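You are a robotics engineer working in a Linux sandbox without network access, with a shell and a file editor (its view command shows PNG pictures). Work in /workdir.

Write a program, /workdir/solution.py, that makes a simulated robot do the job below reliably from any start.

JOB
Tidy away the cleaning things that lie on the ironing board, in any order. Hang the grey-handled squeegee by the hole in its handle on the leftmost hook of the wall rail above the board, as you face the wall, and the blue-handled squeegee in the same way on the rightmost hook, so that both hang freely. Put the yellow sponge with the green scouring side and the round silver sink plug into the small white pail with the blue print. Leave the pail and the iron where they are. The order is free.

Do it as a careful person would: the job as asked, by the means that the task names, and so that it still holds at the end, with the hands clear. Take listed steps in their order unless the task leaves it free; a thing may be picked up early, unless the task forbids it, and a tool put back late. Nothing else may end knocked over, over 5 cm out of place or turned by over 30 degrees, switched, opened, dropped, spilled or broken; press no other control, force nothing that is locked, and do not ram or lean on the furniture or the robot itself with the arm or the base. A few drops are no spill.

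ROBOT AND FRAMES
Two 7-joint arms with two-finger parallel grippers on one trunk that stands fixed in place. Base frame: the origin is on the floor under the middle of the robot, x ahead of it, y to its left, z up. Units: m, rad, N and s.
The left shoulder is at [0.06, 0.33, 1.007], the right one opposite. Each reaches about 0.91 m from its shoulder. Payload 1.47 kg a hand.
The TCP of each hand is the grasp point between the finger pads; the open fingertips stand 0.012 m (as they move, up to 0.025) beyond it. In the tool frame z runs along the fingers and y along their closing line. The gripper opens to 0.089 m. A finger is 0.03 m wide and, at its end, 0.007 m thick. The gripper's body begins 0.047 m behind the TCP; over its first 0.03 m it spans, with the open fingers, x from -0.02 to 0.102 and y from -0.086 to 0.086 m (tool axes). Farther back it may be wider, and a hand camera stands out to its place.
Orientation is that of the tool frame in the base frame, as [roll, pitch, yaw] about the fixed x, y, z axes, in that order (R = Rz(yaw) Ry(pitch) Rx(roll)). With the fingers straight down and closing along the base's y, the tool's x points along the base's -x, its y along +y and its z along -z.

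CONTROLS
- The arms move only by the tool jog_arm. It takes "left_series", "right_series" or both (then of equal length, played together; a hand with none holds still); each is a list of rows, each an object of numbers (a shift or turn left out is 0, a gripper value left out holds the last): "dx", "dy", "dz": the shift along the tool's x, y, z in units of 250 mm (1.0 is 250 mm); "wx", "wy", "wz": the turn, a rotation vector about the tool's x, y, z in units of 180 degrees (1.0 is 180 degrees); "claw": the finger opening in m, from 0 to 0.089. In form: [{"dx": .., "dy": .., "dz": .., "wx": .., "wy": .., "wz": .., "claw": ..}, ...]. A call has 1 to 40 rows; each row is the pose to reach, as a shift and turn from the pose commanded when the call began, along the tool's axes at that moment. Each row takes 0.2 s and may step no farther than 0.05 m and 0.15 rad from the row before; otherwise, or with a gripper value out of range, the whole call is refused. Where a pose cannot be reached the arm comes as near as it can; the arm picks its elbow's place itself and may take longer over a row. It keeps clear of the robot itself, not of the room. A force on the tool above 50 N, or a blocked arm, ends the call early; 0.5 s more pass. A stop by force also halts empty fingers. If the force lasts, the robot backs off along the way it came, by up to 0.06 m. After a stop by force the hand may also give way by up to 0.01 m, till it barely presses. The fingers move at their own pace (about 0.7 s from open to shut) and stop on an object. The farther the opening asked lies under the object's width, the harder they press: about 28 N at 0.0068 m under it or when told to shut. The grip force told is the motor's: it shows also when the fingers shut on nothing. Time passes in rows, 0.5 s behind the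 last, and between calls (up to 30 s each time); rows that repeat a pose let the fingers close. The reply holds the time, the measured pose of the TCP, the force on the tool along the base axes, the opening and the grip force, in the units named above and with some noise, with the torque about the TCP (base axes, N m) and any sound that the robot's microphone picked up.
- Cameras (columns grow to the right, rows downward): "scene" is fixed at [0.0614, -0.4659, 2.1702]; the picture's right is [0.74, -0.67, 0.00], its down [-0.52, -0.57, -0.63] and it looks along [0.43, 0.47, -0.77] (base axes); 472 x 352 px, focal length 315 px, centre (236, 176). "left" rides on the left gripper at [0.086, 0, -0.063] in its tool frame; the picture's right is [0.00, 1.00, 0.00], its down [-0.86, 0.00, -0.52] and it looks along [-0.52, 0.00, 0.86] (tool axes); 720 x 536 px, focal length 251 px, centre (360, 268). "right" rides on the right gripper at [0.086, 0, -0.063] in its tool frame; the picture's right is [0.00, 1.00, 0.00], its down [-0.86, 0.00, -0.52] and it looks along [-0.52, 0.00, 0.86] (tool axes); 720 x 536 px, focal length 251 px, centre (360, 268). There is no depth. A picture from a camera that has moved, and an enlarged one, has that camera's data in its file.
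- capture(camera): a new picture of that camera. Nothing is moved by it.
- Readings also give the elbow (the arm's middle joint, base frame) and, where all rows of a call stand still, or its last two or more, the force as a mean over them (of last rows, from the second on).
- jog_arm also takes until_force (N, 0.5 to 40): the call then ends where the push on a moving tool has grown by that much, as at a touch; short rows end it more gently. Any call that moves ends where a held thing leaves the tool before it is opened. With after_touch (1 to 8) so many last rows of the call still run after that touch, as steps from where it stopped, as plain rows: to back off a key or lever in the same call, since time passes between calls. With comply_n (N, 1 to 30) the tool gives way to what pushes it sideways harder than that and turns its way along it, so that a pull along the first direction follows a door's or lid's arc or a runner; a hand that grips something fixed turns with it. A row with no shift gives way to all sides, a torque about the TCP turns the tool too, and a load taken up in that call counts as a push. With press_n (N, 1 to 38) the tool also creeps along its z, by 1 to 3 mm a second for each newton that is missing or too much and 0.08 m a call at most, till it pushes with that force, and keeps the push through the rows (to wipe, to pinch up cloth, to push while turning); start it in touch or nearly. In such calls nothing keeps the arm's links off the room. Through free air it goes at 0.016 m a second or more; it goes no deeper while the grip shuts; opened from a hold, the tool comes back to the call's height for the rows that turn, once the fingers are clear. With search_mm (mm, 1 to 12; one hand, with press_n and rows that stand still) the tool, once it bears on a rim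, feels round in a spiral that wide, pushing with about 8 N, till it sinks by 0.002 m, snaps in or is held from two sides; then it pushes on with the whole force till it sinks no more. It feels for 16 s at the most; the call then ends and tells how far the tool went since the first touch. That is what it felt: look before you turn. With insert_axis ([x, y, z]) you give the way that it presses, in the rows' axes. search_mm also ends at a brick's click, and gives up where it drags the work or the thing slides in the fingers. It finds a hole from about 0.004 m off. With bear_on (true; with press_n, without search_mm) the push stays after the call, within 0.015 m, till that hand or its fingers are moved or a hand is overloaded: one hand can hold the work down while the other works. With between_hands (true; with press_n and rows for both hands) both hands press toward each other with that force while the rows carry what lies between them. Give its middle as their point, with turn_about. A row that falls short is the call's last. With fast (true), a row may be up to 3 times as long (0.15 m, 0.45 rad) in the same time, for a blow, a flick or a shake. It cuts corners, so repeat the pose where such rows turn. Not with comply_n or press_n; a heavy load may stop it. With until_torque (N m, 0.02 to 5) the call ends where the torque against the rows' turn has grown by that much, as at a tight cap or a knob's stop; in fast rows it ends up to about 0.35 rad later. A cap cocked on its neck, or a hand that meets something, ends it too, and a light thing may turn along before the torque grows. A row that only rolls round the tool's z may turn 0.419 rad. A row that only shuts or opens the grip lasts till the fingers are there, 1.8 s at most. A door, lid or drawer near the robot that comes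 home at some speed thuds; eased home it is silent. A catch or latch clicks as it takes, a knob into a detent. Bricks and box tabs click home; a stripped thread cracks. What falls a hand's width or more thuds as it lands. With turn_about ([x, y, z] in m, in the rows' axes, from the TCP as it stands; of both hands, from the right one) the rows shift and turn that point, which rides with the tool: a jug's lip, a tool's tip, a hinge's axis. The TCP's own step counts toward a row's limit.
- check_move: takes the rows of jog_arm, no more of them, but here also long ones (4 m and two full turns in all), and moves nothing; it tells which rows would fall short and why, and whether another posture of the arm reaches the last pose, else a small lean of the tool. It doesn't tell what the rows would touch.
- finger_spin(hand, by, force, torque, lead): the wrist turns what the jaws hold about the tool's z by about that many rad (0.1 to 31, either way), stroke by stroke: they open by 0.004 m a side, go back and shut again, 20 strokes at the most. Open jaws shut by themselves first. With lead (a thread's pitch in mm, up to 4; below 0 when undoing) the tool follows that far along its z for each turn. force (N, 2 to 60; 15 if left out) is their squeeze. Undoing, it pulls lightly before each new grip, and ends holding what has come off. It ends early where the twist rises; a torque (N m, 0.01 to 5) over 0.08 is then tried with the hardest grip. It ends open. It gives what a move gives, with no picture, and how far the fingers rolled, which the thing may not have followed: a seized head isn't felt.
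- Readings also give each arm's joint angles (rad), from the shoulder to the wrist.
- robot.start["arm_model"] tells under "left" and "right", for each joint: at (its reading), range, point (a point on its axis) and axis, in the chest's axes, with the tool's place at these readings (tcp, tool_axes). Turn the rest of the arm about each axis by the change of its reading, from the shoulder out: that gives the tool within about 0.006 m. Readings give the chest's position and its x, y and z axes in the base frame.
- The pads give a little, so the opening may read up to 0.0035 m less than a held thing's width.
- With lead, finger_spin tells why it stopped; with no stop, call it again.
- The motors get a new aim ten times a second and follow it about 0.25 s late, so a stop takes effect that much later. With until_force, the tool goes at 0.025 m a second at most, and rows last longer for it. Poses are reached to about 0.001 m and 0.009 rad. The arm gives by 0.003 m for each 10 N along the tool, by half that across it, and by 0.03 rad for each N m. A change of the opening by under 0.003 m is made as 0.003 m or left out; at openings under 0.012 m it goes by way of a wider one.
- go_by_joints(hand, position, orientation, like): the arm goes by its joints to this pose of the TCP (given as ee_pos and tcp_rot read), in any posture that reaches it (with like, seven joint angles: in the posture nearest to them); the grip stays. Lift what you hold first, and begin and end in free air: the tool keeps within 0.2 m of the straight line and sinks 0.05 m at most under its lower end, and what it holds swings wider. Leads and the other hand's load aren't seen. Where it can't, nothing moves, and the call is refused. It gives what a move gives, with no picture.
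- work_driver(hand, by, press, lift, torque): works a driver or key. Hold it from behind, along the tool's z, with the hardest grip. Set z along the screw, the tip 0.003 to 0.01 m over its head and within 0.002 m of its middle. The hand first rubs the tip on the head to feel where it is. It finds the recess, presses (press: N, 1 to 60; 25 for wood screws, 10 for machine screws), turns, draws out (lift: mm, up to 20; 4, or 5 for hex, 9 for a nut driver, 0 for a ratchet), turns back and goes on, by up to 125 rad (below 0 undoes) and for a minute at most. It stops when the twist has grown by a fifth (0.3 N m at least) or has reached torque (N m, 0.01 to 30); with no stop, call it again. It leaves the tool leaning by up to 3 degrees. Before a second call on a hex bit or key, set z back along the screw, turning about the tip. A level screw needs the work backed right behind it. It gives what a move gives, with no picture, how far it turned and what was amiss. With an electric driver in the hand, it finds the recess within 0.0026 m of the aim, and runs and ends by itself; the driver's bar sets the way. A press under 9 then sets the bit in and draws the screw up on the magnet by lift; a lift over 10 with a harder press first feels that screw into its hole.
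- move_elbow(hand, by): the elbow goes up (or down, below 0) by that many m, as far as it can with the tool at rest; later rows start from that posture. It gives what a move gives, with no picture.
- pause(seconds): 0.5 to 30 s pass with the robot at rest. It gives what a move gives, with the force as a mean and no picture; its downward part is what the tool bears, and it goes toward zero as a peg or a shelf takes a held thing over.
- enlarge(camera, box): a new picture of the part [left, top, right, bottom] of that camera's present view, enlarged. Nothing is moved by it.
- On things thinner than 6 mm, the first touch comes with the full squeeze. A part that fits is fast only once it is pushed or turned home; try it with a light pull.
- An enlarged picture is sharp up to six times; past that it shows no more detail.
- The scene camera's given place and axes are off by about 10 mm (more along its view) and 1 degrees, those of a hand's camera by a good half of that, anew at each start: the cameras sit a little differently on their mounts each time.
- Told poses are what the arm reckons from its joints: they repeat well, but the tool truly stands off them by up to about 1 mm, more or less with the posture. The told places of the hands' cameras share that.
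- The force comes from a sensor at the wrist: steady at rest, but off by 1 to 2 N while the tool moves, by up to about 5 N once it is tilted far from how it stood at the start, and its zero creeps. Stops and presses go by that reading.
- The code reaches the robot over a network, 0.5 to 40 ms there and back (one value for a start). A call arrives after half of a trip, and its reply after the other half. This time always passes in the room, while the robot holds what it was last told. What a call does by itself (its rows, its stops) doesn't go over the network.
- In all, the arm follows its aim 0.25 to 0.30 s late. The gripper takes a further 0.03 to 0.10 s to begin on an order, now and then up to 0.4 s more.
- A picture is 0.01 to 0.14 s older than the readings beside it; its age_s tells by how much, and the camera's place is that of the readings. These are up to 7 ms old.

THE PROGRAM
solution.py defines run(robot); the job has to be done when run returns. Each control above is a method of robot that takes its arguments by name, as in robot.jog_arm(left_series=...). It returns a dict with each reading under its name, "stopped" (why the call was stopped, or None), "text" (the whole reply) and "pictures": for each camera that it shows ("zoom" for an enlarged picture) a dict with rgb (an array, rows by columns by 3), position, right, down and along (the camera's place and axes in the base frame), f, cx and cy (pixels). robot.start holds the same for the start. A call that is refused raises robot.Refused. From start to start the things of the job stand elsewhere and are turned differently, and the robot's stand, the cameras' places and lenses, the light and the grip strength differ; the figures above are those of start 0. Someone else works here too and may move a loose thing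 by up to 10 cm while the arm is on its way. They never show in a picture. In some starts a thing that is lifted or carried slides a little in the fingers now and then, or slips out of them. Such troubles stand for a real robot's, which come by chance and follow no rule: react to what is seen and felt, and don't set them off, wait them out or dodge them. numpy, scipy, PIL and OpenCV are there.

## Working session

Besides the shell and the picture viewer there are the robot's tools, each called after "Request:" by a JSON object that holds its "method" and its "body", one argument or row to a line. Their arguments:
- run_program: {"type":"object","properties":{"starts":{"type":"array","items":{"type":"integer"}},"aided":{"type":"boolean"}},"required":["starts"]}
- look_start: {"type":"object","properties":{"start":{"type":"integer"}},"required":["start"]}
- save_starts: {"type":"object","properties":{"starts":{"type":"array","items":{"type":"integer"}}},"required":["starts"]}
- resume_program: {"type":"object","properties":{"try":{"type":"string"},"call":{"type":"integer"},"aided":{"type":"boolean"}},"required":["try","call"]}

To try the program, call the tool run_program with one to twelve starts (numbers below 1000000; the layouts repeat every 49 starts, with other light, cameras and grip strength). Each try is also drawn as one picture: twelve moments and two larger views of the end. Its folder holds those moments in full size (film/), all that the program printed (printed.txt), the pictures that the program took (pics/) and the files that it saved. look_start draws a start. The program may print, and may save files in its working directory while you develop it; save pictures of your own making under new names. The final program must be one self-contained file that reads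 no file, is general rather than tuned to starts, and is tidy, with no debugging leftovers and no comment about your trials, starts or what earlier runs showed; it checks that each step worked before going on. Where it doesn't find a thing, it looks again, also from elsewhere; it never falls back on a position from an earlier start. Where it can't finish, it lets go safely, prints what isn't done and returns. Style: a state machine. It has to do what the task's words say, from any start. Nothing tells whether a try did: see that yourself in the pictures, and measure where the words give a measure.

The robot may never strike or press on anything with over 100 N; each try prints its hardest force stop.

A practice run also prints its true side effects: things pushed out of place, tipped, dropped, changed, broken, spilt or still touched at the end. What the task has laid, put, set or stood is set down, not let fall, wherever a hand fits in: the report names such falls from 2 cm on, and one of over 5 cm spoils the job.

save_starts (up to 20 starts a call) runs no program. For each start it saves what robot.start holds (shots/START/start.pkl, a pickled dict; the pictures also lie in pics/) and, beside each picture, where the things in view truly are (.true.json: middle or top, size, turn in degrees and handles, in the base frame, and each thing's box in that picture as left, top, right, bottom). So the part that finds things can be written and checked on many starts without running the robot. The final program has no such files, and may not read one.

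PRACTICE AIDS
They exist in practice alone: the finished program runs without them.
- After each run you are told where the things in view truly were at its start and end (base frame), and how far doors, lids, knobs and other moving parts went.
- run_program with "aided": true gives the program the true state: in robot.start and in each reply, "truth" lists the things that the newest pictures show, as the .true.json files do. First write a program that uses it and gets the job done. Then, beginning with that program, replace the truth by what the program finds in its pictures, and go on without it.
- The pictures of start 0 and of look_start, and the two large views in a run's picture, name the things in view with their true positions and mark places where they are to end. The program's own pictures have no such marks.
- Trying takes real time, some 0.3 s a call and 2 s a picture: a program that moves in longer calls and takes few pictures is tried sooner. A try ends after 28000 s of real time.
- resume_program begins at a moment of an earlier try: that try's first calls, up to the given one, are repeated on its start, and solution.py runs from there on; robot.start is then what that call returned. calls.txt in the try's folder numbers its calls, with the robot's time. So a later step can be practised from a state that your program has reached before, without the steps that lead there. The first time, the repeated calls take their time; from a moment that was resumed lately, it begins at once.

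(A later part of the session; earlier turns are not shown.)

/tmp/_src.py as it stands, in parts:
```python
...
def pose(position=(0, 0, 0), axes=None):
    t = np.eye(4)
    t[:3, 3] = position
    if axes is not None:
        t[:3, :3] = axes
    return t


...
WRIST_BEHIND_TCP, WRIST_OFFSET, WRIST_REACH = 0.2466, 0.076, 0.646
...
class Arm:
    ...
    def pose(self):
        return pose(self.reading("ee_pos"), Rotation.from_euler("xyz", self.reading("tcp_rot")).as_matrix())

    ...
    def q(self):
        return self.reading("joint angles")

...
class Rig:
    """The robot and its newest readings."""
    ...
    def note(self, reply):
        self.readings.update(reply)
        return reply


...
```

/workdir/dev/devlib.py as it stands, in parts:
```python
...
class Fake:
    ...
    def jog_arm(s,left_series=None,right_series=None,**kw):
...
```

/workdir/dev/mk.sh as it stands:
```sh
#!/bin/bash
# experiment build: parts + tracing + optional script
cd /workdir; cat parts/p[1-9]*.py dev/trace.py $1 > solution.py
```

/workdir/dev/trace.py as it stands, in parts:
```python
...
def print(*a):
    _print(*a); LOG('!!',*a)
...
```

```bash
cd /workdir && grep -h "# gap" runs/02[3-9]*/log.txt runs/03*/log.txt | awk '{print $3,$4}' | sort | tr '\n' ';'; echo; for s in 107 131 141; do echo == $s; grep -v "jog\|view\|found pail" runs/031_start$s/log.txt | awk '/^> approach/{n=$6} /found/{if($2==n)l=$0; if(w&&$2==n){print; w=0}; next} /# gap/{g=$0} /!! grasp/{print l; print g; print substr($0,1,90); w=1}'; done; grep -v "jog\|view\|found" runs/031_start131/log.txt | grep -B5 "missed" | cut -c1-120;  grep -h -v "jog\|view\|found" runs/031_start107/log.txt runs/031_start132/log.txt | grep -B4 "missed" | cut -c1-120
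```

```text
0.0 20.7;0.02 27.2;0.0201 27.9;0.0201 28.6;0.0202 28.1;0.0204 26.0;0.0204 27.9;0.0204 27.9;0.0204 28.2;0.0205 27.3;0.0207 20.5;0.0207 20.5;0.0207 21.1;0.0207 27.8;0.0207 27.8;0.0208 26.9;0.0208 27.5;0.0208 27.6;0.0208 27.8;0.0208 28.0;0.0208 28.0;0.0208 28.0;0.0208 28.0;0.0208 28.0;0.0208 28.2;0.0283 27.9;0.0283 28.4;0.0284 27.8;0.0284 28.1;0.0285 27.5;0.0285 28.2;0.0287 27.7;0.0287 27.9;0.0288 27.1;0.0288 27.2;0.0288 27.2;0.0288 27.5;0.0288 27.6;0.0288 27.6;0.0288 27.6;0.0288 27.7;0.0288 27.8;0.0288 27.8;0.0288 27.8;0.0288 27.8;0.0288 27.9;0.0288 27.9;0.0288 27.9;0.0288 28.0;0.0288 28.0;0.0288 28.0;0.0288 28.1;0.0288 28.2;0.0288 28.2;0.0288 28.6;0.029 28.0;0.029 28.5;0.0291 27.7;0.0291 28.0;0.0292 20.4;0.0292 20.8;0.0292 20.9;0.0292 27.4;0.0292 27.6;0.0292 27.6;0.0292 27.6;0.0292 27.6;0.0292 27.7;0.0292 27.7;0.0292 27.7;0.0292 27.8;0.0292 27.8;0.0292 27.8;0.0292 27.8;0.0292 27.9;0.0292 27.9;0.0292 28.0;0.0292 28.1;0.0292 28.2;0.0292 28.2;0.0292 28.2;0.0292 28.2;0.0292 28.3;0.0292 28.6;0.0293 25.8;0.0293 26.1;0.0293 26.8;0.0293 27.0;0.0293 27.6;0.0293 28.0;0.0293 28.0;0.0293 28.1;0.0296 20.5;0.0296 20.8;0.0296 21.1;0.0296 27.8;0.0296 27.9;0.0297 28.1;0.0297 28.2;0.0299 20.5;0.0299 20.5;0.0299 20.7;0.0299 20.7;0.0299 20.8;0.0299 20.8;0.0299 20.9;0.0299 21.1;0.0299 21.2;0.0299 21.4;0.05 0.0;0.0501 0.1;0.0507 2.7;0.0507 3.5;0.0508 3.3;0.0512 2.9;0.0512 3.2;0.0512 3.2;0.0512 3.3;0.0512 3.3;0.0512 3.3;0.0512 3.5;0.0512 3.5;0.0512 3.5;0.0512 3.6;0.0512 3.6;0.0512 3.7;0.0512 3.7;0.0512 3.8;0.0512 3.9;0.0513 2.7;0.0513 3.0;0.0516 4.4;0.052 4.7;0.052 5.8;
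== 107
    found sponge q0.43 [0.3153 0.0976] 109 
  # gap 0.0512 3.3
!! grasp: the sponge is not in the hand
    found sponge q0.39 [0.3154 0.0978] 110 
    found grey squeegee q0.16 [ 0.5461 -0.1692] 77 searched
  # gap 0.0292 27.7
!! grasp: the right hand did not get there: stopped in row 3 (right hand): the held thing 
    found grey squeegee q0.37 [ 0.5472 -0.1678] 74 
== 131
    found sink plug q0.25 [ 0.3154 -0.0488] 1 
  # gap 0.0208 28.2
!! grasp: the sink plug is not in the hand
    found sink plug q0.19 [ 0.3179 -0.0493] 1 
    found sink plug q0.24 [ 0.3189 -0.0497] 1 
  # gap 0.0208 28.0
!! grasp: the left hand did not get there: stopped in row 4 (left hand): the held thing le
    found sink plug q0.20 [ 0.3189 -0.0494] 1 
    found grey squeegee q0.17 [0.4448 0.3813] 80 searched
  # gap 0.0288 27.5
!! grasp: the right hand did not get there: stopped in row 5 (right hand): the held thing 
    found grey squeegee q0.25 [0.4491 0.3831] 79 
== 141
    found sink plug q0.29 [ 0.2987 -0.0658] 1 
  # gap 0.0208 26.9
!! grasp: the right hand did not get there: stopped in row 3 (right hand): the held thing 
    found sink plug q0.25 [ 0.2974 -0.0662] 1 
    found sponge q0.00 [0.2822 0.0386] 121 searched
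  # gap 0.0501 0.1
!! grasp: the sponge is not in the hand
    found sponge q0.42 [ 0.3002 -0.0485] 121 searched
  # handle [ -0.3   0.4   3.7   5.9 -22.5   8. ] 0.35
  # handle [-0.7 -0.2  0.2 -9.   3.   1.3] 0.35
  # handle [-0.3  0.3  0.6 -0.5 -2.3  3.4] 0.35
  # guide [-0.6  0.1 -0.1] [0. 0. 0.] [-20.2  -0.5  25.5] [-20.4   0.   25. ]
  # handle [ -1.1   0.    5.8  -1.6 -85.5   2.7] 0.36
!! thread: the hole has missed the hook
--
  # guide [ 3.  -2.   0.4] [0. 0. 0.] [-18.7   1.1  17.8] [-20.2   0.   21.5]
  # guide [ 3.1 -2.2  0.5] [ 0.4 -0.3  0.2] [-18.7   1.1  17.7] [-20.2   0.   21.5]
  # guide [ 3.1 -2.1  0.3] [ 0.8 -0.6  0.3] [-18.6   1.1  17.7] [-20.2   0.   21.5]
  # guide [2.7 0.4 0.8] [ 1.3 -1.   0.5] [-18.6   0.8  17.4] [-20.2   0.   21.5]
  # handle [  0.7  -0.8   4.6  -5.3 -75.  -12.1] 0.38
!! thread: the hole has missed the hook
  # handle [-0.7 -0.1  0.7 -2.7 14.4 -5.5] 0.39
  # handle [-0.6 -0.   0.8 -3.6  0.5 -1.3] 0.38
  # guide [ 0.2 -0.2  0.1] [0. 0. 0.] [-21.7  -0.   24.1] [-21.1   0.   25. ]
  # handle [  0.    0.3   4.1  -4.3 -54.6  -0.2] 0.4
!! thread: the hole has missed the hook
--
  # guide [-0.9  0.1  0.5] [0. 0. 0.] [-20.1  -0.3  19.1] [-19.2   0.   18. ]
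  # handle [ -0.8   0.2   0.5  -4.2 -15.4   0.2] 0.41
  # guide [-0.4 -0.1  0.1] [0. 0. 0.] [-18.7  -0.4  14.9] [-18.1   0.   14.5]
  # handle [ -1.1   1.1   7.1   5.1 -85.9  11. ] 0.41
!! thread: the hole has missed the hook
```

```bash
cd /workdir && grep -v "jog\|view\|found" runs/031_start131/log.txt | grep -A14 -m1 "missed" | cut -c1-120; cat > dev/e8.py <<'E'

def run(robot):
    rig=Rig(robot); a=rig.arms['right']
    def show(n):
        T=a.pose; k=a.kin; wrist=T[:3,3]-WRIST_BEHIND_TCP*T[:3,2]-k.shoulder
        r=np.hypot(np.linalg.norm(np.cross(wrist,T[:3,2]))-WRIST_OFFSET,wrist@T[:3,2])
        print(n,T[:3,3].round(4),'q4 %.3f'%a.q[3],'r %.4f'%r,[l[:330] for l in rig.readings['text'].split('\n') if not l.startswith(('left_','right_','clock','chest'))][:2] if n!='start' else '')
    def up(d,**o):
        v=a.pose[:3,:3].T@(d*Z)/0.25; rig.note(robot.jog_arm(right_series=[dict(dx=v[0],dy=v[1],dz=v[2])],**o)); show(d)
    show('start')
    for d in (0.02,0.01,0.005,0.004,0.004,0.004,-0.004,-0.004,-0.004,-0.004,-0.004,0.04,-0.01,-0.01,-0.01,-0.01): up(d)
E
bash dev/mk.sh dev/e8.py; sed -n '208,216p' runs/031_start132/calls.txt
```

```text
!! thread: the hole has missed the hook
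> recover t=828 call 527
> carry t=836 call 529
> sight_hook t=836 call 529
  # handle [ 0.9  0.2 -0.7  3.4  3.5 -1.9] 0.37
  # Style(entry=20, spin=0, last=82, cost=0.48) [ 0.656 -0.557 -0.593  1.728 -0.379  0.407  0.056]
  # hook [ 0.6884 -0.4986  1.5567] [-3.5 -0.   1.3] 0.29
> thread t=845 call 539
  # handle [  0.7   0.6   5.5   0.  -79.8   5.5] 0.38
  # handle [  0.8   0.1   3.5  -1.4 -63.3  -0.1] 0.37
  # handle [-0.2 -0.1  0.7  0.4 -1.7  1.2] 0.38
  # guide [ 1.1 -1.2 -0.2] [0. 0. 0.] [-20.8   0.2  23.4] [-21.1  -0.   25. ]
  # handle [ -0.4  -0.1   1.4  -0.7 -14.    0.5] 0.37
  # guide [ 3.  -2.   0.4] [0. 0. 0.] [-18.7   1.1  17.8] [-20.2   0.   21.5]
  # guide [ 3.1 -2.2  0.5] [ 0.4 -0.3  0.2] [-18.7   1.1  17.7] [-20.2   0.   21.5]
208 340.4 s enlarge
209 342.2 s pause
210 342.2 s enlarge
211 345.0 s jog_arm
212 346.5 s pause
213 346.5 s enlarge
214 348.7 s jog_arm
215 350.2 s pause
216 350.2 s enlarge
```

Request:
{"method": "resume_program", "body": {
  "try": "031_start132",
  "call": 211
}}

```text
start 132: the program crashed; ended at 345 s after 0 calls; force stops 0; side effects: squeegee is still touched; picture: runs/032_start132/film.png
truly, at the start (base frame, m): plug middle [0.259, -0.13, 0.893], turned -90.0 degrees; yogurt pail middle [0.449, -0.05, 0.937], turned -90.0 degrees; squeegee middle [0.313, 0.223, 0.892], turned -63.0 degrees; left laundry hook rail hook top [0.79, 0.1, 1.555], turned -90.0 degrees; squeegee middle [0.379, -0.28, 0.892], turned -90.0 degrees; right laundry hook rail hook top [0.79, -0.4, 1.555], turned -90.0 degrees; sponge middle [0.245, -0.019, 0.895], turned -53.0 degrees; iron heat dial middle [0.394, 0.479, 0.939], turned to 0.0 degrees (shut 0.0, open 270.0); iron middle [0.379, 0.479, 0.936],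 turned 0.0 degrees; pail handle middle [0.402, -0.05, 0.949], turned to -0.0 degrees (shut 0.0, open 200.0); wool wash bottle middle [0.606, 0.557, 1.465], turned -117.0 degrees
truly, at the end (base frame, m): plug middle [0.436, -0.025, 0.897], turned 154.0 degrees; yogurt pail middle [0.449, -0.05, 0.937], turned -90.0 degrees; squeegee middle [0.313, 0.223, 0.892], turned -63.0 degrees; left laundry hook rail hook top [0.79, 0.1, 1.555], turned -90.0 degrees; squeegee middle [0.674, -0.402, 1.556], turned 90.0 degrees; sponge middle [0.453, -0.042, 0.921], turned -87.0 degrees; iron heat dial middle [0.394, 0.479, 0.939], turned to 0.0 degrees (shut 0.0, open 270.0); iron middle [0.379, 0.479, 0.936], turned 0.0 degrees
truly, parts that move: iron heat dial turns from 0 (shut) to 270 (open) degrees: 0 at the start, 0 to 0 on the way, 0 at the end; pail handle turns from 0 (shut) to 200 (open) degrees: -0 at the start, -0 to -0 on the way, -0 at the end
Traceback (most recent call last):
  File "solution.py", line 1853, in run
    rig=Rig(robot); a=rig.arms['right']
  File "solution.py", line 950, in __init__
    self.arms = {hand: Arm(self, hand) for hand in HANDS}
                       ~~~^^^^^^^^^^^^
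  File "solution.py", line 662, in __init__
    self.first_view = self.view(rig.robot.start["pictures"][hand])
                                ~~~~~~~~~~~~~~~~~~~~~~~~~~~^^^^^^
KeyError: 'left'
```

```bash
cd /workdir && bash dev/mk.sh && wc -l parts/* && cat parts/p1_geometry* parts/p2_arm* parts/p3_camera*
```

```text
  136 parts/p1_geometry.py
  160 parts/p2_arm.py
  117 parts/p3_camera.py
  124 parts/p4_outlines.py
  104 parts/p5_shapes.py
  313 parts/p6_motion.py
  177 parts/p7_world.py
  152 parts/p8_plans.py
  515 parts/p9_job.py
 1798 total
import collections
import itertools

import cv2
import numpy as np
from scipy.optimize import least_squares
from scipy.spatial.transform import Rotation

X, Y, Z = np.eye(3)
HANDS = ("left", "right")


class Trouble(Exception):
    """A step did not work; the state machine decides what comes next."""


# ---------------------------------------------------------------- geometry

def unit(v):
    v = np.asarray(v, float)
    return v / np.linalg.norm(v, axis=-1, keepdims=True)


def heading(angle):
    return np.array([np.cos(angle), np.sin(angle), 0.0])


def pose(position=(0, 0, 0), axes=None):
    t = np.eye(4)
    t[:3, 3] = position
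    if axes is not None:
        t[:3, :3] = axes
    return t


def turn(vector):
    return pose(axes=Rotation.from_rotvec(vector).as_matrix())


def twist(six):
    """The pose with this shift (first three numbers) and rotation vector (last three); also for many at once."""
    six = np.asarray(six, float)
    t = np.zeros(six.shape[:-1] + (4, 4))
    t[..., :3, :3] = Rotation.from_rotvec(six[..., 3:]).as_matrix()
    t[..., :3, 3], t[..., 3, 3] = six[..., :3], 1
    return t


def untwist(t):
    return np.r_[t[:3, 3], Rotation.from_matrix(t[:3, :3]).as_rotvec()]


def inverse(t):
    return pose(-t[:3, :3].T @ t[:3, 3], t[:3, :3].T)


def apply(t, points):
    return np.asarray(points, float) @ t[:3, :3].T + t[:3, 3]


def axes_from(z, x):
    """Axes with this z, and with x as near to the given x as it can be."""
    z = unit(z)
    x = unit(x - z * np.dot(x, z))
    return np.c_[x, np.cross(z, x), z]


def between(a, b, step, angle_step):
    """Poses from a (left out) to b, no farther apart than the steps."""
    six = untwist(inverse(a) @ b)
    count = int(max(1, np.ceil(np.linalg.norm(six[:3]) / step), np.ceil(np.linalg.norm(six[3:]) / angle_step)))
    return [a @ twist(six * k / count) for k in range(1, count + 1)]


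def level(position, angle):
    """The pose at this position that is turned only about the vertical."""
    return pose(position) @ turn(angle * Z)


def bearing(t):
    return float(np.arctan2(t[1, 0], t[0, 0]))


def ring(radius, height, count=24):
    """A closed, level polygon round the z axis."""
    angles = np.linspace(0, 2 * np.pi, count + 1)
    return np.c_[radius * np.cos(angles), radius * np.sin(angles), np.full(count + 1, height)]


def chain(a, b, radius, count):
    """Balls (x, y, z, radius) in a row from a to b."""
    return np.c_[np.linspace(a, b, count), np.full(count, radius)]


def moved_balls(t, balls):
    return np.c_[apply(t, balls[:, :3]), balls[:, 3]]


class Box:
    def __init__(self, frame, low, high):
        self.to_box = inverse(frame @ pose(np.add(low, high) / 2))
        self.half = np.subtract(high, low) / 2

    def distance(self, points):
        d = np.abs(apply(self.to_box, points)) - self.half
        return np.linalg.norm(np.maximum(d, 0), axis=-1) + np.minimum(d.max(-1), 0)


class Column:
    """An upright cylinder that reaches down to the floor; with an inner radius it is hollow."""

    def __init__(self, centre, radius, top, inner=None):
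        self.centre, self.top = np.array(centre[:2]), top
        self.middle = 0 if inner is None else (radius + inner) / 2
        self.half = radius - self.middle

    def distance(self, points):
        out = np.abs(np.linalg.norm(points[..., :2] - self.centre, axis=-1) - self.middle) - self.half
        up = points[..., 2] - self.top
        return np.hypot(np.maximum(out, 0), np.maximum(up, 0)) + np.minimum(np.maximum(out, up), 0)


class Balls:
    def __init__(self, balls):
        self.centres, self.radii = balls[:, :3], balls[:, 3]

    def distance(self, points):
        square = (points ** 2).sum(-1)[..., None] - 2 * points @ self.centres.T + (self.centres ** 2).sum(-1)
        return (np.sqrt(np.maximum(square, 0)) - self.radii).min(-1)


class Touchable:
    """An obstacle that the hand and its load are meant to come close to: only the arm has to keep off it."""

    def __init__(self, obstacle):
        self.distance = obstacle.distance


# ---------------------------------------------------------------- the arms' shape and kinematics

# Balls that cover the left arm's links with all joints at zero, from the shoulder. The right arm is its mirror image.
LINK_BALLS = [
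    (1, chain([0, -0.085, 0], [0, -0.085, 0.11], 0.056, 3)),
    (1, chain([0, -0.035, 0.14], [0, 0, 0.17], 0.056, 2)),
    (2, chain([0.025, -0.02, 0.23], [0.0525, -0.045, 0.293], 0.055, 2)),
    (3, chain([0.0525, 0.02, 0.293], [0.0525, 0.085, 0.293], 0.054, 2)),
    (3, chain([0.02, 0.078, 0.335], [-0.012, 0.065, 0.375], 0.054, 2)),
    (3, chain([-0.025, 0, 0.37], [-0.025, 0, 0.46], 0.054, 3)),
    (4, chain([-0.025, 0.03, 0.51], [-0.025, 0.065, 0.555], 0.042, 2)),
    (4, chain([-0.025, 0.07, 0.595], [-0.025, 0.07, 0.6355], 0.044, 2)),
    (5, chain([-0.025, -0.02, 0.6355], [-0.025, 0.02, 0.6355], 0.047, 2)),
    (5, chain([-0.063, 0, 0.625], [-0.101, 0, 0.61], 0.051, 2)),
    (5, chain([-0.101, 0, 0.66], [-0.101, 0, 0.715], 0.044, 2)),
]
SHOULDER_BALLS = 2
LINK_MARGIN = 0.025
JOINT_WEIGHTS = np.array([1.4, 1.4, 1.1, 1.0, 0.7, 0.7, 0.35])
WRIST_BEHIND_TCP, WRIST_OFFSET, WRIST_REACH = 0.2466, 0.076, 0.646
STRETCHED = 0.40
BENT = np.array([-9, -9, -9, STRETCHED + 0.3, -9, -9, -9])
SEED_RANGE = np.array([[-2.5, 2.5], [-1.4, 1.4], [-2.5, 2.5], [0.9, 2.0], [-2.8, 2.8], [-1.2, 2.4], [-2.8, 2.8]])
OPEN = 0.089
NO_LOAD = np.zeros((0, 4))
ROBOT_BODY = [Column([0.06, 0.33], 0.07, 0.98), Column([0.06, -0.33], 0.07, 0.98), Column([-0.12, 0], 0.035, 1.55),
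              Box(np.eye(4), [-0.2, -0.1, 1.49], [0.04, 0.1, 1.66])]


def posture_distance(a, b):
    return np.linalg.norm((a - b) * JOINT_WEIGHTS, axis=-1)


def finger_reach(gap):
    """How far the fingertips stand beyond the TCP at this opening."""
    return float(np.interp(gap, [0, 0.02, 0.04, 0.06, 0.075, OPEN], [0.025, 0.025, 0.0238, 0.0208, 0.017, 0.012]))


def hand_balls(gap):
    """Balls that cover the gripper and its camera, in the tool frame."""
    half, tip = gap / 2, finger_reach(gap)
    knuckle = np.array([0, np.interp(gap, [0, 0.06, OPEN], [0.043, 0.066, 0.074]), -0.044 - 0.3 * gap])
    side = np.vstack([
        chain([-0.009, half + 0.003, tip - 0.008], [0.009, half + 0.003, tip - 0.008], 0.008, 2),
        chain([0, half + 0.005, tip - 0.025], [0, half + 0.008, tip - 0.044], 0.014, 2),
        chain(knuckle / 2 + [0, half / 2 + 0.004, tip / 2 - 0.022], knuckle, 0.013, 2),
        chain([0, 0.024, -0.078], [0, 0.012, -0.125], 0.038, 2)])
    return np.vstack([side, side * [1, -1, 1, 1],
                      [[-0.04, 0, -0.105, 0.028], [0.058, 0, -0.11, 0.014], [0.094, 0, -0.078, 0.026]]])


def finger_hulls(gap):
    """Sets of points that enclose the fingers and their levers as the hand's camera sees them, in the tool frame."""
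    half, tip = gap / 2, finger_reach(gap)
    finger = [(half - 0.0005, tip + 0.001), (half + 0.009, tip + 0.001), (half + 0.016, tip - 0.04), (half - 0.0005, tip - 0.045)]
    lever = [(half + 0.005, tip - 0.04), (half + 0.018, tip - 0.035), (half + 0.035, -0.07), (0.008 + 0.3 * half, -0.07)]
    return [np.array([[x, side * y, z] for x in (-0.016, 0.016) for y, z in part]) for part in (finger, lever) for side in (1, -1)]


class Kinematics:
    """Forward and inverse kinematics of one arm, for many postures at once."""

    def __init__(self, start, hand):
        model = start["arm_model"][hand]
        chest = pose(start["chest position"], np.array(start["chest axes"]).T)
        self.rest = np.array(model["at"])
        self.limits = np.array(model["range"])
        self.points = apply(chest, model["point"])
        self.axes = unit(model["axis"]) @ chest[:3, :3].T
        tool_axes = np.array(model["tool_axes"])
        self.tool = chest @ pose(model["tcp"], axes_from(tool_axes[2], tool_axes[0]))
        self.shoulder = self.points[0]
        self.cross = [np.cross(np.eye(3), axis) for axis in self.axes]
        upright = self.links(np.zeros((1, 7)))[0]
        mirror = [1, 1 if hand == "left" else -1, 1, 1]
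        self.balls = [(link, moved_balls(inverse(upright[link]) @ pose(self.shoulder), balls * mirror))
                      for link, balls in LINK_BALLS]
        self.ball_link = np.concatenate([np.full(len(balls), link) for link, balls in self.balls])
        self.ball_radius = np.concatenate([balls[:, 3] for _, balls in self.balls])

    def links(self, q):
        """How each link has moved from where it stands at the model's readings."""
        out = np.zeros((len(q), 7, 4, 4))
        step, total = np.tile(np.eye(4), (len(q), 1, 1)), np.eye(4)
        for i, k in enumerate(self.cross):
            angle = (q[:, i] - self.rest[i])[:, None, None]
            step[:, :3, :3] = np.eye(3) + np.sin(angle) * k + (1 - np.cos(angle)) * (k @ k)
            step[:, :3, 3] = self.points[i] - step[:, :3, :3] @ self.points[i]
            out[:, i] = total = total @ step
        return out

    def tool_pose(self, q):
        return self.links(np.atleast_2d(q))[:, 6] @ self.tool

    def solve(self, targets, q, rounds, margin):
        """Least joint motion from each posture to its target; also tells which ones got there."""
        for left in range(rounds, -1, -1):
            links = self.links(q)
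            tool = links[:, 6] @ self.tool
            spin = np.cross(tool[:, :3, :3], targets[..., :3, :3], axis=-2).sum(-1) / 2
            error = np.c_[targets[..., :3, 3] - tool[:, :3, 3], 0.3 * spin]
            miss = np.linalg.norm(error, axis=1)
            if not left or miss.max() < 2e-4:
                break
            axes = np.einsum("nijk,ik->nij", links[:, :, :3, :3], self.axes)
            points = np.einsum("nijk,ik->nij", links[:, :, :3, :3], self.points) + links[:, :, :3, 3]
            jacobian = np.concatenate([np.cross(axes, tool[:, None, :3, 3] - points), 0.3 * axes], 2)
            square = jacobian.transpose(0, 2, 1) @ jacobian + 2e-4 * np.eye(6)
            step = (jacobian @ np.linalg.solve(square, error[..., None]))[..., 0]
            step /= np.maximum(1, np.abs(step).max(1) / 0.5)[:, None]
            q = np.clip(q + step, self.limits[:, 0] + margin, self.limits[:, 1] - margin)
        aligned = (tool[:, :3, :3] * targets[..., :3, :3]).sum((1, 2)) > 2
        return q, (miss < 1e-3) & aligned

    def within_reach(self, tools):
        """Whether the wrist, with its sideways offset turned to the shoulder, is near enough for these tool poses."""
        wrist = tools[..., :3, 3] - WRIST_BEHIND_TCP * tools[..., :3, 2] - self.shoulder
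        along = (wrist * tools[..., :3, 2]).sum(-1)
        across = np.linalg.norm(np.cross(wrist, tools[..., :3, 2]), axis=-1)
        return np.hypot(across - WRIST_OFFSET, along) < WRIST_REACH

    def link_points(self, links):
        return np.concatenate([balls[:, :3] @ links[:, link, :3, :3].transpose(0, 2, 1) + links[:, link, None, :3, 3]
                               for link, balls in self.balls], 1)

    def body(self, q, tool_balls):
        """All the balls of the arm, the hand and its load in one posture."""
        links = self.links(np.atleast_2d(q))
        return np.vstack([np.c_[self.link_points(links)[0], self.ball_radius],
                          moved_balls(links[0, 6] @ self.tool, tool_balls)])

    def clearance(self, q, tool_balls, obstacles):
        """The room that is left round arm, hand and load in each posture."""
        links = self.links(q)
        tool = links[:, 6] @ self.tool
        arm = self.link_points(links)
        hand = tool_balls[:, :3] @ tool[:, :3, :3].transpose(0, 2, 1) + tool[:, None, :3, 3]
        points = np.concatenate([arm, hand], 1)
        radius = np.r_[self.ball_radius + LINK_MARGIN, tool_balls[:, 3]]
        room = np.full(len(q), 1.0)
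        for obstacle in obstacles:
            part = slice(SHOULDER_BALLS, len(self.ball_radius) if isinstance(obstacle, Touchable) else None)
            room = np.minimum(room, (obstacle.distance(points[:, part]) - radius[part]).min(1))
        outer = np.r_[self.ball_link >= 3, np.ones(len(tool_balls), bool)]
        for part in ROBOT_BODY:
            room = np.minimum(room, (part.distance(points[:, outer]) - radius[outer]).min(1))
        for near, far in ((self.ball_link <= 3, np.r_[self.ball_link < 0, np.ones(len(tool_balls), bool)]),
                          (self.ball_link <= 1, np.r_[self.ball_link >= 4, np.zeros(len(tool_balls), bool)])):
            a, b = arm[:, near], points[:, far]
            square = (a ** 2).sum(-1)[:, :, None] - 2 * a @ b.transpose(0, 2, 1) + (b ** 2).sum(-1)[:, None]
            gaps = np.sqrt(np.maximum(square, 0)) - self.ball_radius[near, None] - radius[far]
            room = np.minimum(room, gaps.min((1, 2)) - 0.01)
        return room

    def slack(self, q):
        """How far each posture is from the joints' ends and from a stretched elbow."""
        ends = np.minimum(q - self.limits[:, 0], self.limits[:, 1] - q).min(-1)
        return np.minimum(ends, q[..., 3] - STRETCHED)


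# ---------------------------------------------------------------- cameras

class View:
    """A picture with its camera.

    `mount` corrects the told pose of the camera, in its own axes; `cast` is the tint in which it sees grey.
    """

    def __init__(self, picture, mount, cast):
        self.rgb, self.cast = picture["rgb"], cast
        self.told = pose(picture["position"], axes_from(picture["along"], np.asarray(picture["right"], float)))
        self.f, self.centre = picture["f"], np.array([picture["cx"], picture["cy"]], float)
        self.size = np.array(self.rgb.shape[1::-1])
        self.clear = np.ones(self.rgb.shape[:2], np.uint8)
        self.blurred = {}
        self.remount(mount)

    def remount(self, mount):
        self.pose = self.told @ twist(mount)
        self.eye = self.pose[:3, 3]
        return self

    def depth(self, points):
        return (points - self.eye) @ self.pose[:3, 2]

    def project(self, points):
        local = (np.asarray(points) - self.eye) @ self.pose[:3, :3]
        return self.centre + self.f * local[..., :2] / np.maximum(local[..., 2:], 1e-4)

    def rays(self, pixels):
        flat = (np.asarray(pixels, float) - self.centre) / self.f
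        return unit(np.concatenate([flat, np.ones_like(flat[..., :1])], -1) @ self.pose[:3, :3].T)

    def on_plane(self, pixels, height):
        rays = self.rays(pixels)
        return self.eye + rays * ((height - self.eye[2]) / rays[..., 2:])

    def hide_hull(self, points):
        """Marks what these points enclose in the picture as unseen."""
        pixels = np.clip(self.project(points), -2e4, 2e4).astype(np.int32)
        cv2.fillConvexPoly(self.clear, cv2.convexHull(pixels), 0)

    def hide(self, balls):
        for ball in balls[self.depth(balls[:, :3]) > balls[:, 3]]:
            self.hide_hull(ball[:3] + ring(ball[3] + 0.002, 0, 12) @ axes_from(ball[:3] - self.eye, self.pose[:3, 1]).T)
        return self

    def sample(self, image, pixels, border=cv2.BORDER_REPLICATE):
        grid = (np.clip(pixels, -10, 1e4) - 0.5).astype(np.float32).reshape(-1, *pixels.shape[-2:])
        values = cv2.remap(image, grid, None, cv2.INTER_LINEAR, borderMode=border)
        return values.reshape(pixels.shape[:-1] + image.shape[2:])

    def sees(self, pixels):
        return self.sample(self.clear, pixels, cv2.BORDER_CONSTANT) > 0

    def shades(self, sigma):
        """The logarithm of the blurred colours: its steps do not depend on the brightness of the light."""
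        level = int(np.clip(round(2 * np.log2(sigma)), -2, 8))
        if level not in self.blurred:
            self.blurred[level] = np.log(blur(self.rgb.astype(np.float32), 2 ** (level / 2)) + 12)
        return self.blurred[level]

    def tint(self, points):
        """Above zero where the picture is yellow or green at these points, below it where blue; NaN where unseen."""
        pixels = self.project(points)
        shades = self.sample(self.shades(1), pixels)
        return np.where(self.sees(pixels), shades[..., 1] - shades[..., 2] - self.cast, np.nan)


def plane_grid(frame, low, high, cell):
    """Points of the frame's xy plane; rows run along its x and columns along its y."""
    x, y = np.meshgrid(np.arange(low[0], high[0], cell), np.arange(low[1], high[1], cell), indexing="ij")
    return apply(frame, np.stack([x, y, np.zeros_like(x)], -1))


def blur(image, sigma):
    return cv2.GaussianBlur(image, (0, 0), sigma)


def peak(scores):
    """Row and column of the best score, to a fraction of a cell; None where it lies on the border."""
    i, j = np.unravel_index(scores.argmax(), scores.shape)
    if not (0 < i < scores.shape[0] - 1 and 0 < j < scores.shape[1] - 1):
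        return None
    return np.array([k + (a - c) / min(2 * (a + c - 2 * b), -1e-9)
                     for k, (a, b, c) in ((i, scores[i - 1:i + 2, j]), (j, scores[i, j - 1:j + 2]))])


def fabric_matches(views, patch_frame, search):
    """Pixels at which pairs of views show the same speck of the board's cover."""
    cell, half = 0.001, 16
    grid = plane_grid(patch_frame, [-0.19, -0.22], [0.19, 0.22], cell)
    maps = []
    for view in views:
        pixels = view.project(grid)
        flat = view.sample(view.shades(0.5).mean(-1), pixels)
        maps.append(np.clip(blur(flat, 0.8) - blur(flat, 3), -0.035, 0.035) * view.sees(pixels))
    spots = list(itertools.product(*(range(half + search, cells - half - search, 24) for cells in grid.shape[:2])))
    matches = []
    for a, b in itertools.combinations(range(len(views)), 2):
        found = []
        for i, j in spots:
            patch = maps[a][i - half:i + half + 1, j - half:j + half + 1]
            if patch.std() < 1e-3 or (patch == 0).any() or (np.abs(patch) > 0.0349).mean() > 0.05:
                continue
            reach = half + search
            scores = cv2.matchTemplate(maps[b][i - reach:i + reach + 1, j - reach:j + reach + 1], patch,
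                                       cv2.TM_CCOEFF_NORMED)
            best = peak(scores)
            if best is not None and scores.max() > 0.5:
                found.append([grid[i, j], grid[i, j] + patch_frame[:3, :2] @ (best - search) * cell])
        if found:
            found = np.array(found)
            matches.append((a, b, views[a].project(found[:, 0]), views[b].project(found[:, 1])))
    return matches
```

```bash
cd /workdir && cat parts/p4_outlines* parts/p5_shapes*
```

```text
# ---------------------------------------------------------------- finding a known shape by its edges

class Outline:
    """The edges of a thing in its own frame, given as (corners, bulge, weight) for each line.

    A line with a bulge runs inside a rounded part, whose silhouette is seen that far to its right.
    """

    def __init__(self, step, *lines):
        points, tangents, bulges, weights = [], [], [], []
        for corners, bulge, weight in lines:
            corners = np.asarray(corners, float)
            runs = np.diff(corners, axis=0)
            along = np.r_[0, np.cumsum(np.linalg.norm(runs, axis=1))]
            count = max(int(along[-1] / step), len(runs))
            at = (np.arange(count) + 0.5) * along[-1] / count
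            points.append(np.stack([np.interp(at, along, column) for column in corners.T], 1))
            tangents.append(unit(runs)[np.searchsorted(along, at) - 1])
            bulges.append(np.full(count, bulge))
            weights.append(np.full(count, weight / count))
        self.points, self.tangents = np.vstack(points), np.vstack(tangents)
        self.bulges, self.weights = np.concatenate(bulges), np.concatenate(weights)
        self.weights /= self.weights.sum()

    def edges(self, view, frames, width):
        """For each pose and point: how surely the picture has an edge there (0 to 1), and whether it is in view."""
        axes = frames[:, :3, :3].transpose(0, 2, 1)
        points = self.points @ axes + frames[:, None, :3, 3]
        side = unit(np.cross(points - view.eye, self.tangents @ axes))
        scale = view.f / max(np.median(view.depth(points[0])), 0.05)
        width = max(width, 0.8 / scale)
        image = view.shades(0.6 * width * scale)
        outer, inner = (view.project(points + side * (self.bulges[:, None] + offset)) for offset in (width, -width))
        step = np.linalg.norm(view.sample(image, outer) - view.sample(image, inner), axis=-1)
        return step / (step + EDGE_STEP), view.sees(outer) & view.sees(inner)

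    def score(self, views, frames, width):
        """How well each pose fits; the nearer a view, the more it counts."""
        sure, seen = np.array([self.edges(view, frames, width) for view in views]).transpose(1, 0, 2, 3)
        share = seen * np.array([np.linalg.norm(view.eye - frames[0, :3, 3]) ** -4 for view in views])[:, None, None]
        return ((sure * share).sum(0) / (share.sum(0) + 1e-9) + UNSEEN_EDGE * ~seen.any(0)) @ self.weights

    def fit(self, views, frame, spread, finest, rounds=14, pivot=np.zeros(3)):
        """The pose near the frame that fits the pictures best.

        `spread` tells how far the thing may be shifted along its axes, and turned round them at the pivot.
        """
        def varied(amounts):
            return frame @ pose(pivot) @ twist(amounts * spread) @ pose(-pivot)

        random = np.random.default_rng(0)
        farthest = max(max(spread[:3]), max(spread[3:]) * np.linalg.norm(pivot))
        widths = np.geomspace(max(0.3 * farthest, finest), finest, rounds - 4)
        mean, cover = np.zeros(6), np.eye(6)
        for width in np.r_[widths, [finest] * 4]:
            trials = mean + random.normal(size=(180, 6)) @ np.linalg.cholesky(cover + 1e-9 * np.eye(6)).T
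            trials[0] = mean
            scores = self.score(views, varied(trials), width) - 0.002 * (trials ** 2).sum(1)
            best = trials[np.argsort(-scores)[:18]]
            mean = np.average(best, axis=0, weights=0.8 ** np.arange(18))
            cover = 0.25 * cover + 0.9 * np.cov(best.T)
        return varied(mean)

    def quality(self, views, frame, width):
        """By how much the edges stand out at this pose above those at poses beside it."""
        shifts = np.vstack([np.zeros(3), np.random.default_rng(0).normal(size=(24, 3)) * 6 * width])
        scores = self.score(views, np.array([pose(shift) @ frame for shift in shifts]), width)
        return scores[0] - np.median(scores[1:])

    def share_seen(self, views, frame):
        return np.any([self.edges(view, frame[None], 0)[1][0] for view in views], 0) @ self.weights

    def seek(self, views, plane, low, high, cell, angles, count, lay=np.eye(4)):
        """Likely poses with their scores, the best first, in this part of the plane and turned by one of the angles.

        `lay` is the thing's pose on the plane before it is shifted and turned.
        """
        tangents = self.tangents @ lay[:3, :3].T
        bulges = np.where(self.bulges > 0, np.maximum(self.bulges, cell), 0)
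        flat = apply(lay, self.points) + bulges[:, None] * unit(np.cross(tangents, Z) + 1e-9)
        rim = int(np.linalg.norm(flat[:, :2], axis=1).max() / cell) + 2
        height = self.weights @ flat[:, 2]
        grid = plane_grid(plane @ pose(height * Z), np.subtract(low, rim * cell), np.add(high, rim * cell), cell)
        maps = edge_maps(views, grid, cell)
        rows, columns = np.subtract(grid.shape[:2], 2 * rim)
        scores = np.zeros((len(angles), rows, columns), np.float32)
        for total, angle in zip(scores, angles):
            cells = np.round(apply(turn(angle * Z), flat)[:, :2] / cell).astype(int) + rim
            runs = np.round((np.arctan2(tangents[:, 1], tangents[:, 0]) + angle) / np.pi * 8).astype(int) % 8
            for (i, j), run, weight in zip(cells, runs, self.weights):
                total += np.float32(weight) * maps[run, i:i + rows, j:j + columns]
        found = []
        for _ in range(count):
            k, i, j = np.unravel_index(scores.argmax(), scores.shape)
            found.append((scores[k, i, j], plane @ level([low[0] + i * cell, low[1] + j * cell, 0], angles[k]) @ lay))
            alike = np.cos(np.asarray(angles) - angles[k]) > 0.9
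            scores[alike, max(i - 6, 0):i + 7, max(j - 6, 0):j + 7] = -1
        return found


EDGE_STEP = 0.15
UNSEEN_EDGE = 0.2


def edge_maps(views, grid, cell):
    """For eight directions: how surely an edge runs that way at each point of the grid."""
    total, weights = np.zeros((8,) + grid.shape[:2], np.float32), np.full(grid.shape[:2], 1e-3, np.float32)
    for view in views:
        pixels = view.project(grid)
        distance = np.linalg.norm(grid - view.eye, axis=-1)
        seen = cv2.erode(view.sees(pixels).astype(np.uint8), np.ones((3, 3)))
        if not seen.any():
            continue
        flat = view.sample(view.shades(0.45 * cell * view.f / np.median(distance[seen > 0])), pixels)
        down, across = (cv2.Sobel(flat, -1, dx, dy) / 4 for dx, dy in ((0, 1), (1, 0)))
        steps = np.array([np.linalg.norm(across * np.cos(a) - down * np.sin(a), axis=-1)
                          for a in np.arange(8) * np.pi / 8])
        sure = steps / (steps + EDGE_STEP)
        weight = (seen / distance ** 2).astype(np.float32)
        total += weight * (sure - 0.7 * np.roll(sure, 4, 0))
        weights += weight
    return total / weights


# ---------------------------------------------------------------- the shapes of the things

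def mirrored(half):
    """A line and its mirror image across the x axis, joined."""
    half = np.array(half, float)
    return np.vstack([half * [1, -1, 1], half[::-1]])


# The board's frame: on its top, at the middle of its square end; x points to the wall and y to the left.
BOARD_HEIGHT_GUESS = 0.88
BOARD_ALONG = np.array([0, 0.008, 0.03, 0.72, 0.80, 0.90, 1.0, 1.08, 1.107, 1.117])
BOARD_HALF_WIDTH = np.array([0.16, 0.181, 0.189, 0.189, 0.175, 0.136, 0.093, 0.058, 0.04, 0.015])
BOARD = Outline(0.02, (np.c_[np.r_[BOARD_HALF_WIDTH, -BOARD_HALF_WIDTH[::-1], BOARD_HALF_WIDTH[0]],
                             -np.r_[BOARD_ALONG, BOARD_ALONG[::-1], 0], np.full(21, -0.004)], 0, 1))

# A squeegee's frame: in the middle of its hole; x points away from the blade and z along the hole.
SQUEEGEE_HEIGHT = 0.014
HANDLE_EDGE = mirrored([[-0.108, 0.005, -0.002], [-0.08, 0.0058, -0.001], [-0.06, 0.0065, 0], [-0.04, 0.0066, 0],
                        [-0.02, 0.0062, 0], [0.0, 0.0054, 0], [0.003, 0.0049, 0], [0.0053, 0.0034, 0], [0.0066, 0.0012, 0]])
HOLE_RIM = ring(0.0044, 0.009, 24)
BLADE_EDGES = [(np.array(line) * [1, side, 1], 0, weight) for side in (1, -1) for line, weight in (
    ([[-0.168, 0, -0.007], [-0.168, 0.123, -0.007]], 1), ([[-0.1465, 0, -0.003], [-0.1465, 0.123, -0.003]], 1),
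    ([[-0.1305, 0.03, -0.01], [-0.1305, 0.123, -0.01]], 0.4), ([[-0.166, 0.123, -0.007], [-0.136, 0.123, -0.005]], 0.7))]
SQUEEGEE = Outline(0.007, (HANDLE_EDGE, 0.008, 3), (HOLE_RIM, 0, 0.8), *BLADE_EDGES)

HANDLE = Outline(0.002, (HANDLE_EDGE[1:-1], 0.0081, 3), (HANDLE_EDGE[5:-5], 0.0081, 1), (HOLE_RIM, 0, 1.2))

# Plug, sponge and pail have their frames under their middles.
PLUG_HEIGHT = 0.027
PLUG = Outline(0.005, (ring(0.0335, 0.004), 0, 3), (ring(0.0272, 0.007), 0, 1.2), (ring(0.006, 0.022, 12), 0.004, 1))
PAIL_RADIUS, PAIL_HEIGHT, PAIL_FLOOR, PAIL_TAPER = 0.081, 0.115, 0.004, 0.087
PAIL = Outline(0.006, (ring(PAIL_RADIUS, PAIL_HEIGHT), 0, 1))
SPONGE_SIZE = np.array([0.095, 0.065, 0.032])

# A hook's frame: in the middle of its bow; x points to the wall and y to the left. The rail's is its leftmost hook's.
HOOK_COUNT, HOOK_SPACING, WALL_BEHIND_HOOK = 6, 0.1, 0.07
RAIL_LENGTH = (HOOK_COUNT - 1) * HOOK_SPACING
HOOK_WIRE = np.array([[-0.015, 0, 0.0173], [-0.0148, 0, 0.005], [-0.0127, 0, 0.0005], [-0.008, 0, -0.0017],
                      [0.007, 0, -0.0017], [0.0118, 0, 0.0005], [0.0138, 0, 0.005], [0.0138, 0, 0.046]])
HOOK_TIP, WIRE_RADIUS = HOOK_WIRE[0], 0.0017
SHANK = np.linspace([0.0138, 0, 0.003], [0.0138, 0, 0.06], 8)
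BAR = np.array([[0.023, 0.04, 0.054], [0.023, -RAIL_LENGTH - 0.04, 0.054]])


def wire(corners, radius, weight):
    return [(corners, radius, weight / 2), (corners[::-1], radius, weight / 2)]


HOOK = Outline(0.0015, *wire(HOOK_WIRE[:4], WIRE_RADIUS, 3), *wire(HOOK_WIRE[3:], WIRE_RADIUS, 3),
               (HOOK_TIP + np.outer([-0.001, 0.001], Y), 0, 0.6))
RAIL = Outline(0.012, *wire(BAR, 0.006, 2),
               *(line for k in range(HOOK_COUNT) for line in wire(SHANK - k * HOOK_SPACING * Y, WIRE_RADIUS, 1)))


# A grip: the tool's pose in the thing's frame, and the openings before it, at the thing's sides and when squeezing.
Grip = collections.namedtuple("Grip", "pose opening width squeeze cost")
DOWN = pose(axes=np.diag([1.0, -1, -1]))
FINGER_HALF_WIDTH, PAD_BEHIND_TIP = 0.015, 0.008


def leaning(lean):
    """Fingers down, then leant so that they point toward x and the camera's side comes up."""
    return turn(-np.radians(lean) * Y) @ DOWN


def make_grip(along, floor, lean, spin, width, squeeze, cost):
    """The pads close at this place along x, and the fingertips' lowest corners stay at the floor's height."""
    up = floor + FINGER_HALF_WIDTH * abs(np.sin(np.radians(lean))) + PAD_BEHIND_TIP * np.cos(np.radians(lean))
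    tool = level([along, 0, up], np.radians(spin)) @ leaning(lean) @ pose((PAD_BEHIND_TIP - finger_reach(width)) * Z)
    return Grip(tool, min(width + 0.024, OPEN), width, squeeze, cost)


# A way in which a thing may lie: `lay` is its pose on the board, `marks` are points that show its colour.
Shape = collections.namedtuple("Shape", "outline lay angles marks balls grips")

HANDLE_WIDTH, HANDLE_FLOOR = 0.029, 0.003 - SQUEEGEE_HEIGHT
PADS_ON_HANDLE = (finger_reach(HANDLE_WIDTH) - PAD_BEHIND_TIP) * Z
HANGING_GRIPS = [make_grip(along, HANDLE_FLOOR, lean, 0, HANDLE_WIDTH, 0, cost)
                 for along, lean, cost in ((-0.075, 48, 0.1), (-0.075, 54, 0), (-0.078, 60, 0.1), (-0.085, 66, 0.4))]
SQUEEGEE_SHAPE = Shape(
    SQUEEGEE, pose(SQUEEGEE_HEIGHT * Z), np.radians(np.arange(0, 360, 4)), np.linspace([-0.02, 0, 0.009], [-0.1, 0, 0.007], 9),
    np.vstack([chain([0, 0, 0], [-0.12, 0, -0.002], 0.015, 8), chain([-0.149, -0.11, -0.006], [-0.149, 0.11, -0.006], 0.02, 10)]),
    [make_grip(-0.088, HANDLE_FLOOR, lean, spin, HANDLE_WIDTH, 0, abs(lean) / 100)
     for lean in (-35, -18, 0, 18, 35, 52) for spin in (0, 180)])
PAIL_SHAPE = Shape(PAIL, np.eye(4), [0], ring(0.07, PAIL_HEIGHT, 8), np.array([[0, 0, 0, PAIL_RADIUS - 0.01]]), [])
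PLUG_SHAPE = Shape(PLUG, np.eye(4), [0], ring(0.02, 0.01, 8), np.c_[ring(0.021, 0.013, 8), np.full(9, 0.013)],
                   [make_grip(0, 0.013, lean, spin, 0.02, 0, cost)
                    for lean, cost in ((18, 0), (30, 0.5)) for spin in range(0, 360, 30)])


def sponge_shape(size):
    corners = np.array([[1, 1, 2], [-1, 1, 2], [-1, -1, 2], [1, -1, 2], [1, 1, 2]]) * size / 2
    spots = [np.linspace(0.016 - side / 2, side / 2 - 0.016, int(side / 0.02)) for side in size]
    balls = np.array([[x, y, z + size[2] / 2, 0.017] for x, y, z in itertools.product(*spots)])
    grips = [make_grip(-back * size[0] * np.cos(np.radians(spin)), size[2] - 0.02, lean, spin, size[1], size[1] - 0.015,
                       abs(lean) / 80 + back)
             for lean, back in ((0, 0), (12, 0), (-12, 0), (25, 0), (25, 0.25), (40, 0.25), (55, 0.25)) for spin in (0, 180)]
    return Shape(Outline(0.005, (corners - 0.002 * Z, 0, 1)), np.eye(4), np.radians(np.arange(0, 180, 5)),
                 corners * [0.7, 0.6, 1], balls, grips)


SPONGE_SHAPES = [sponge_shape(SPONGE_SIZE[order]) for order in ([0, 1, 2], [0, 2, 1], [1, 2, 0])]
```

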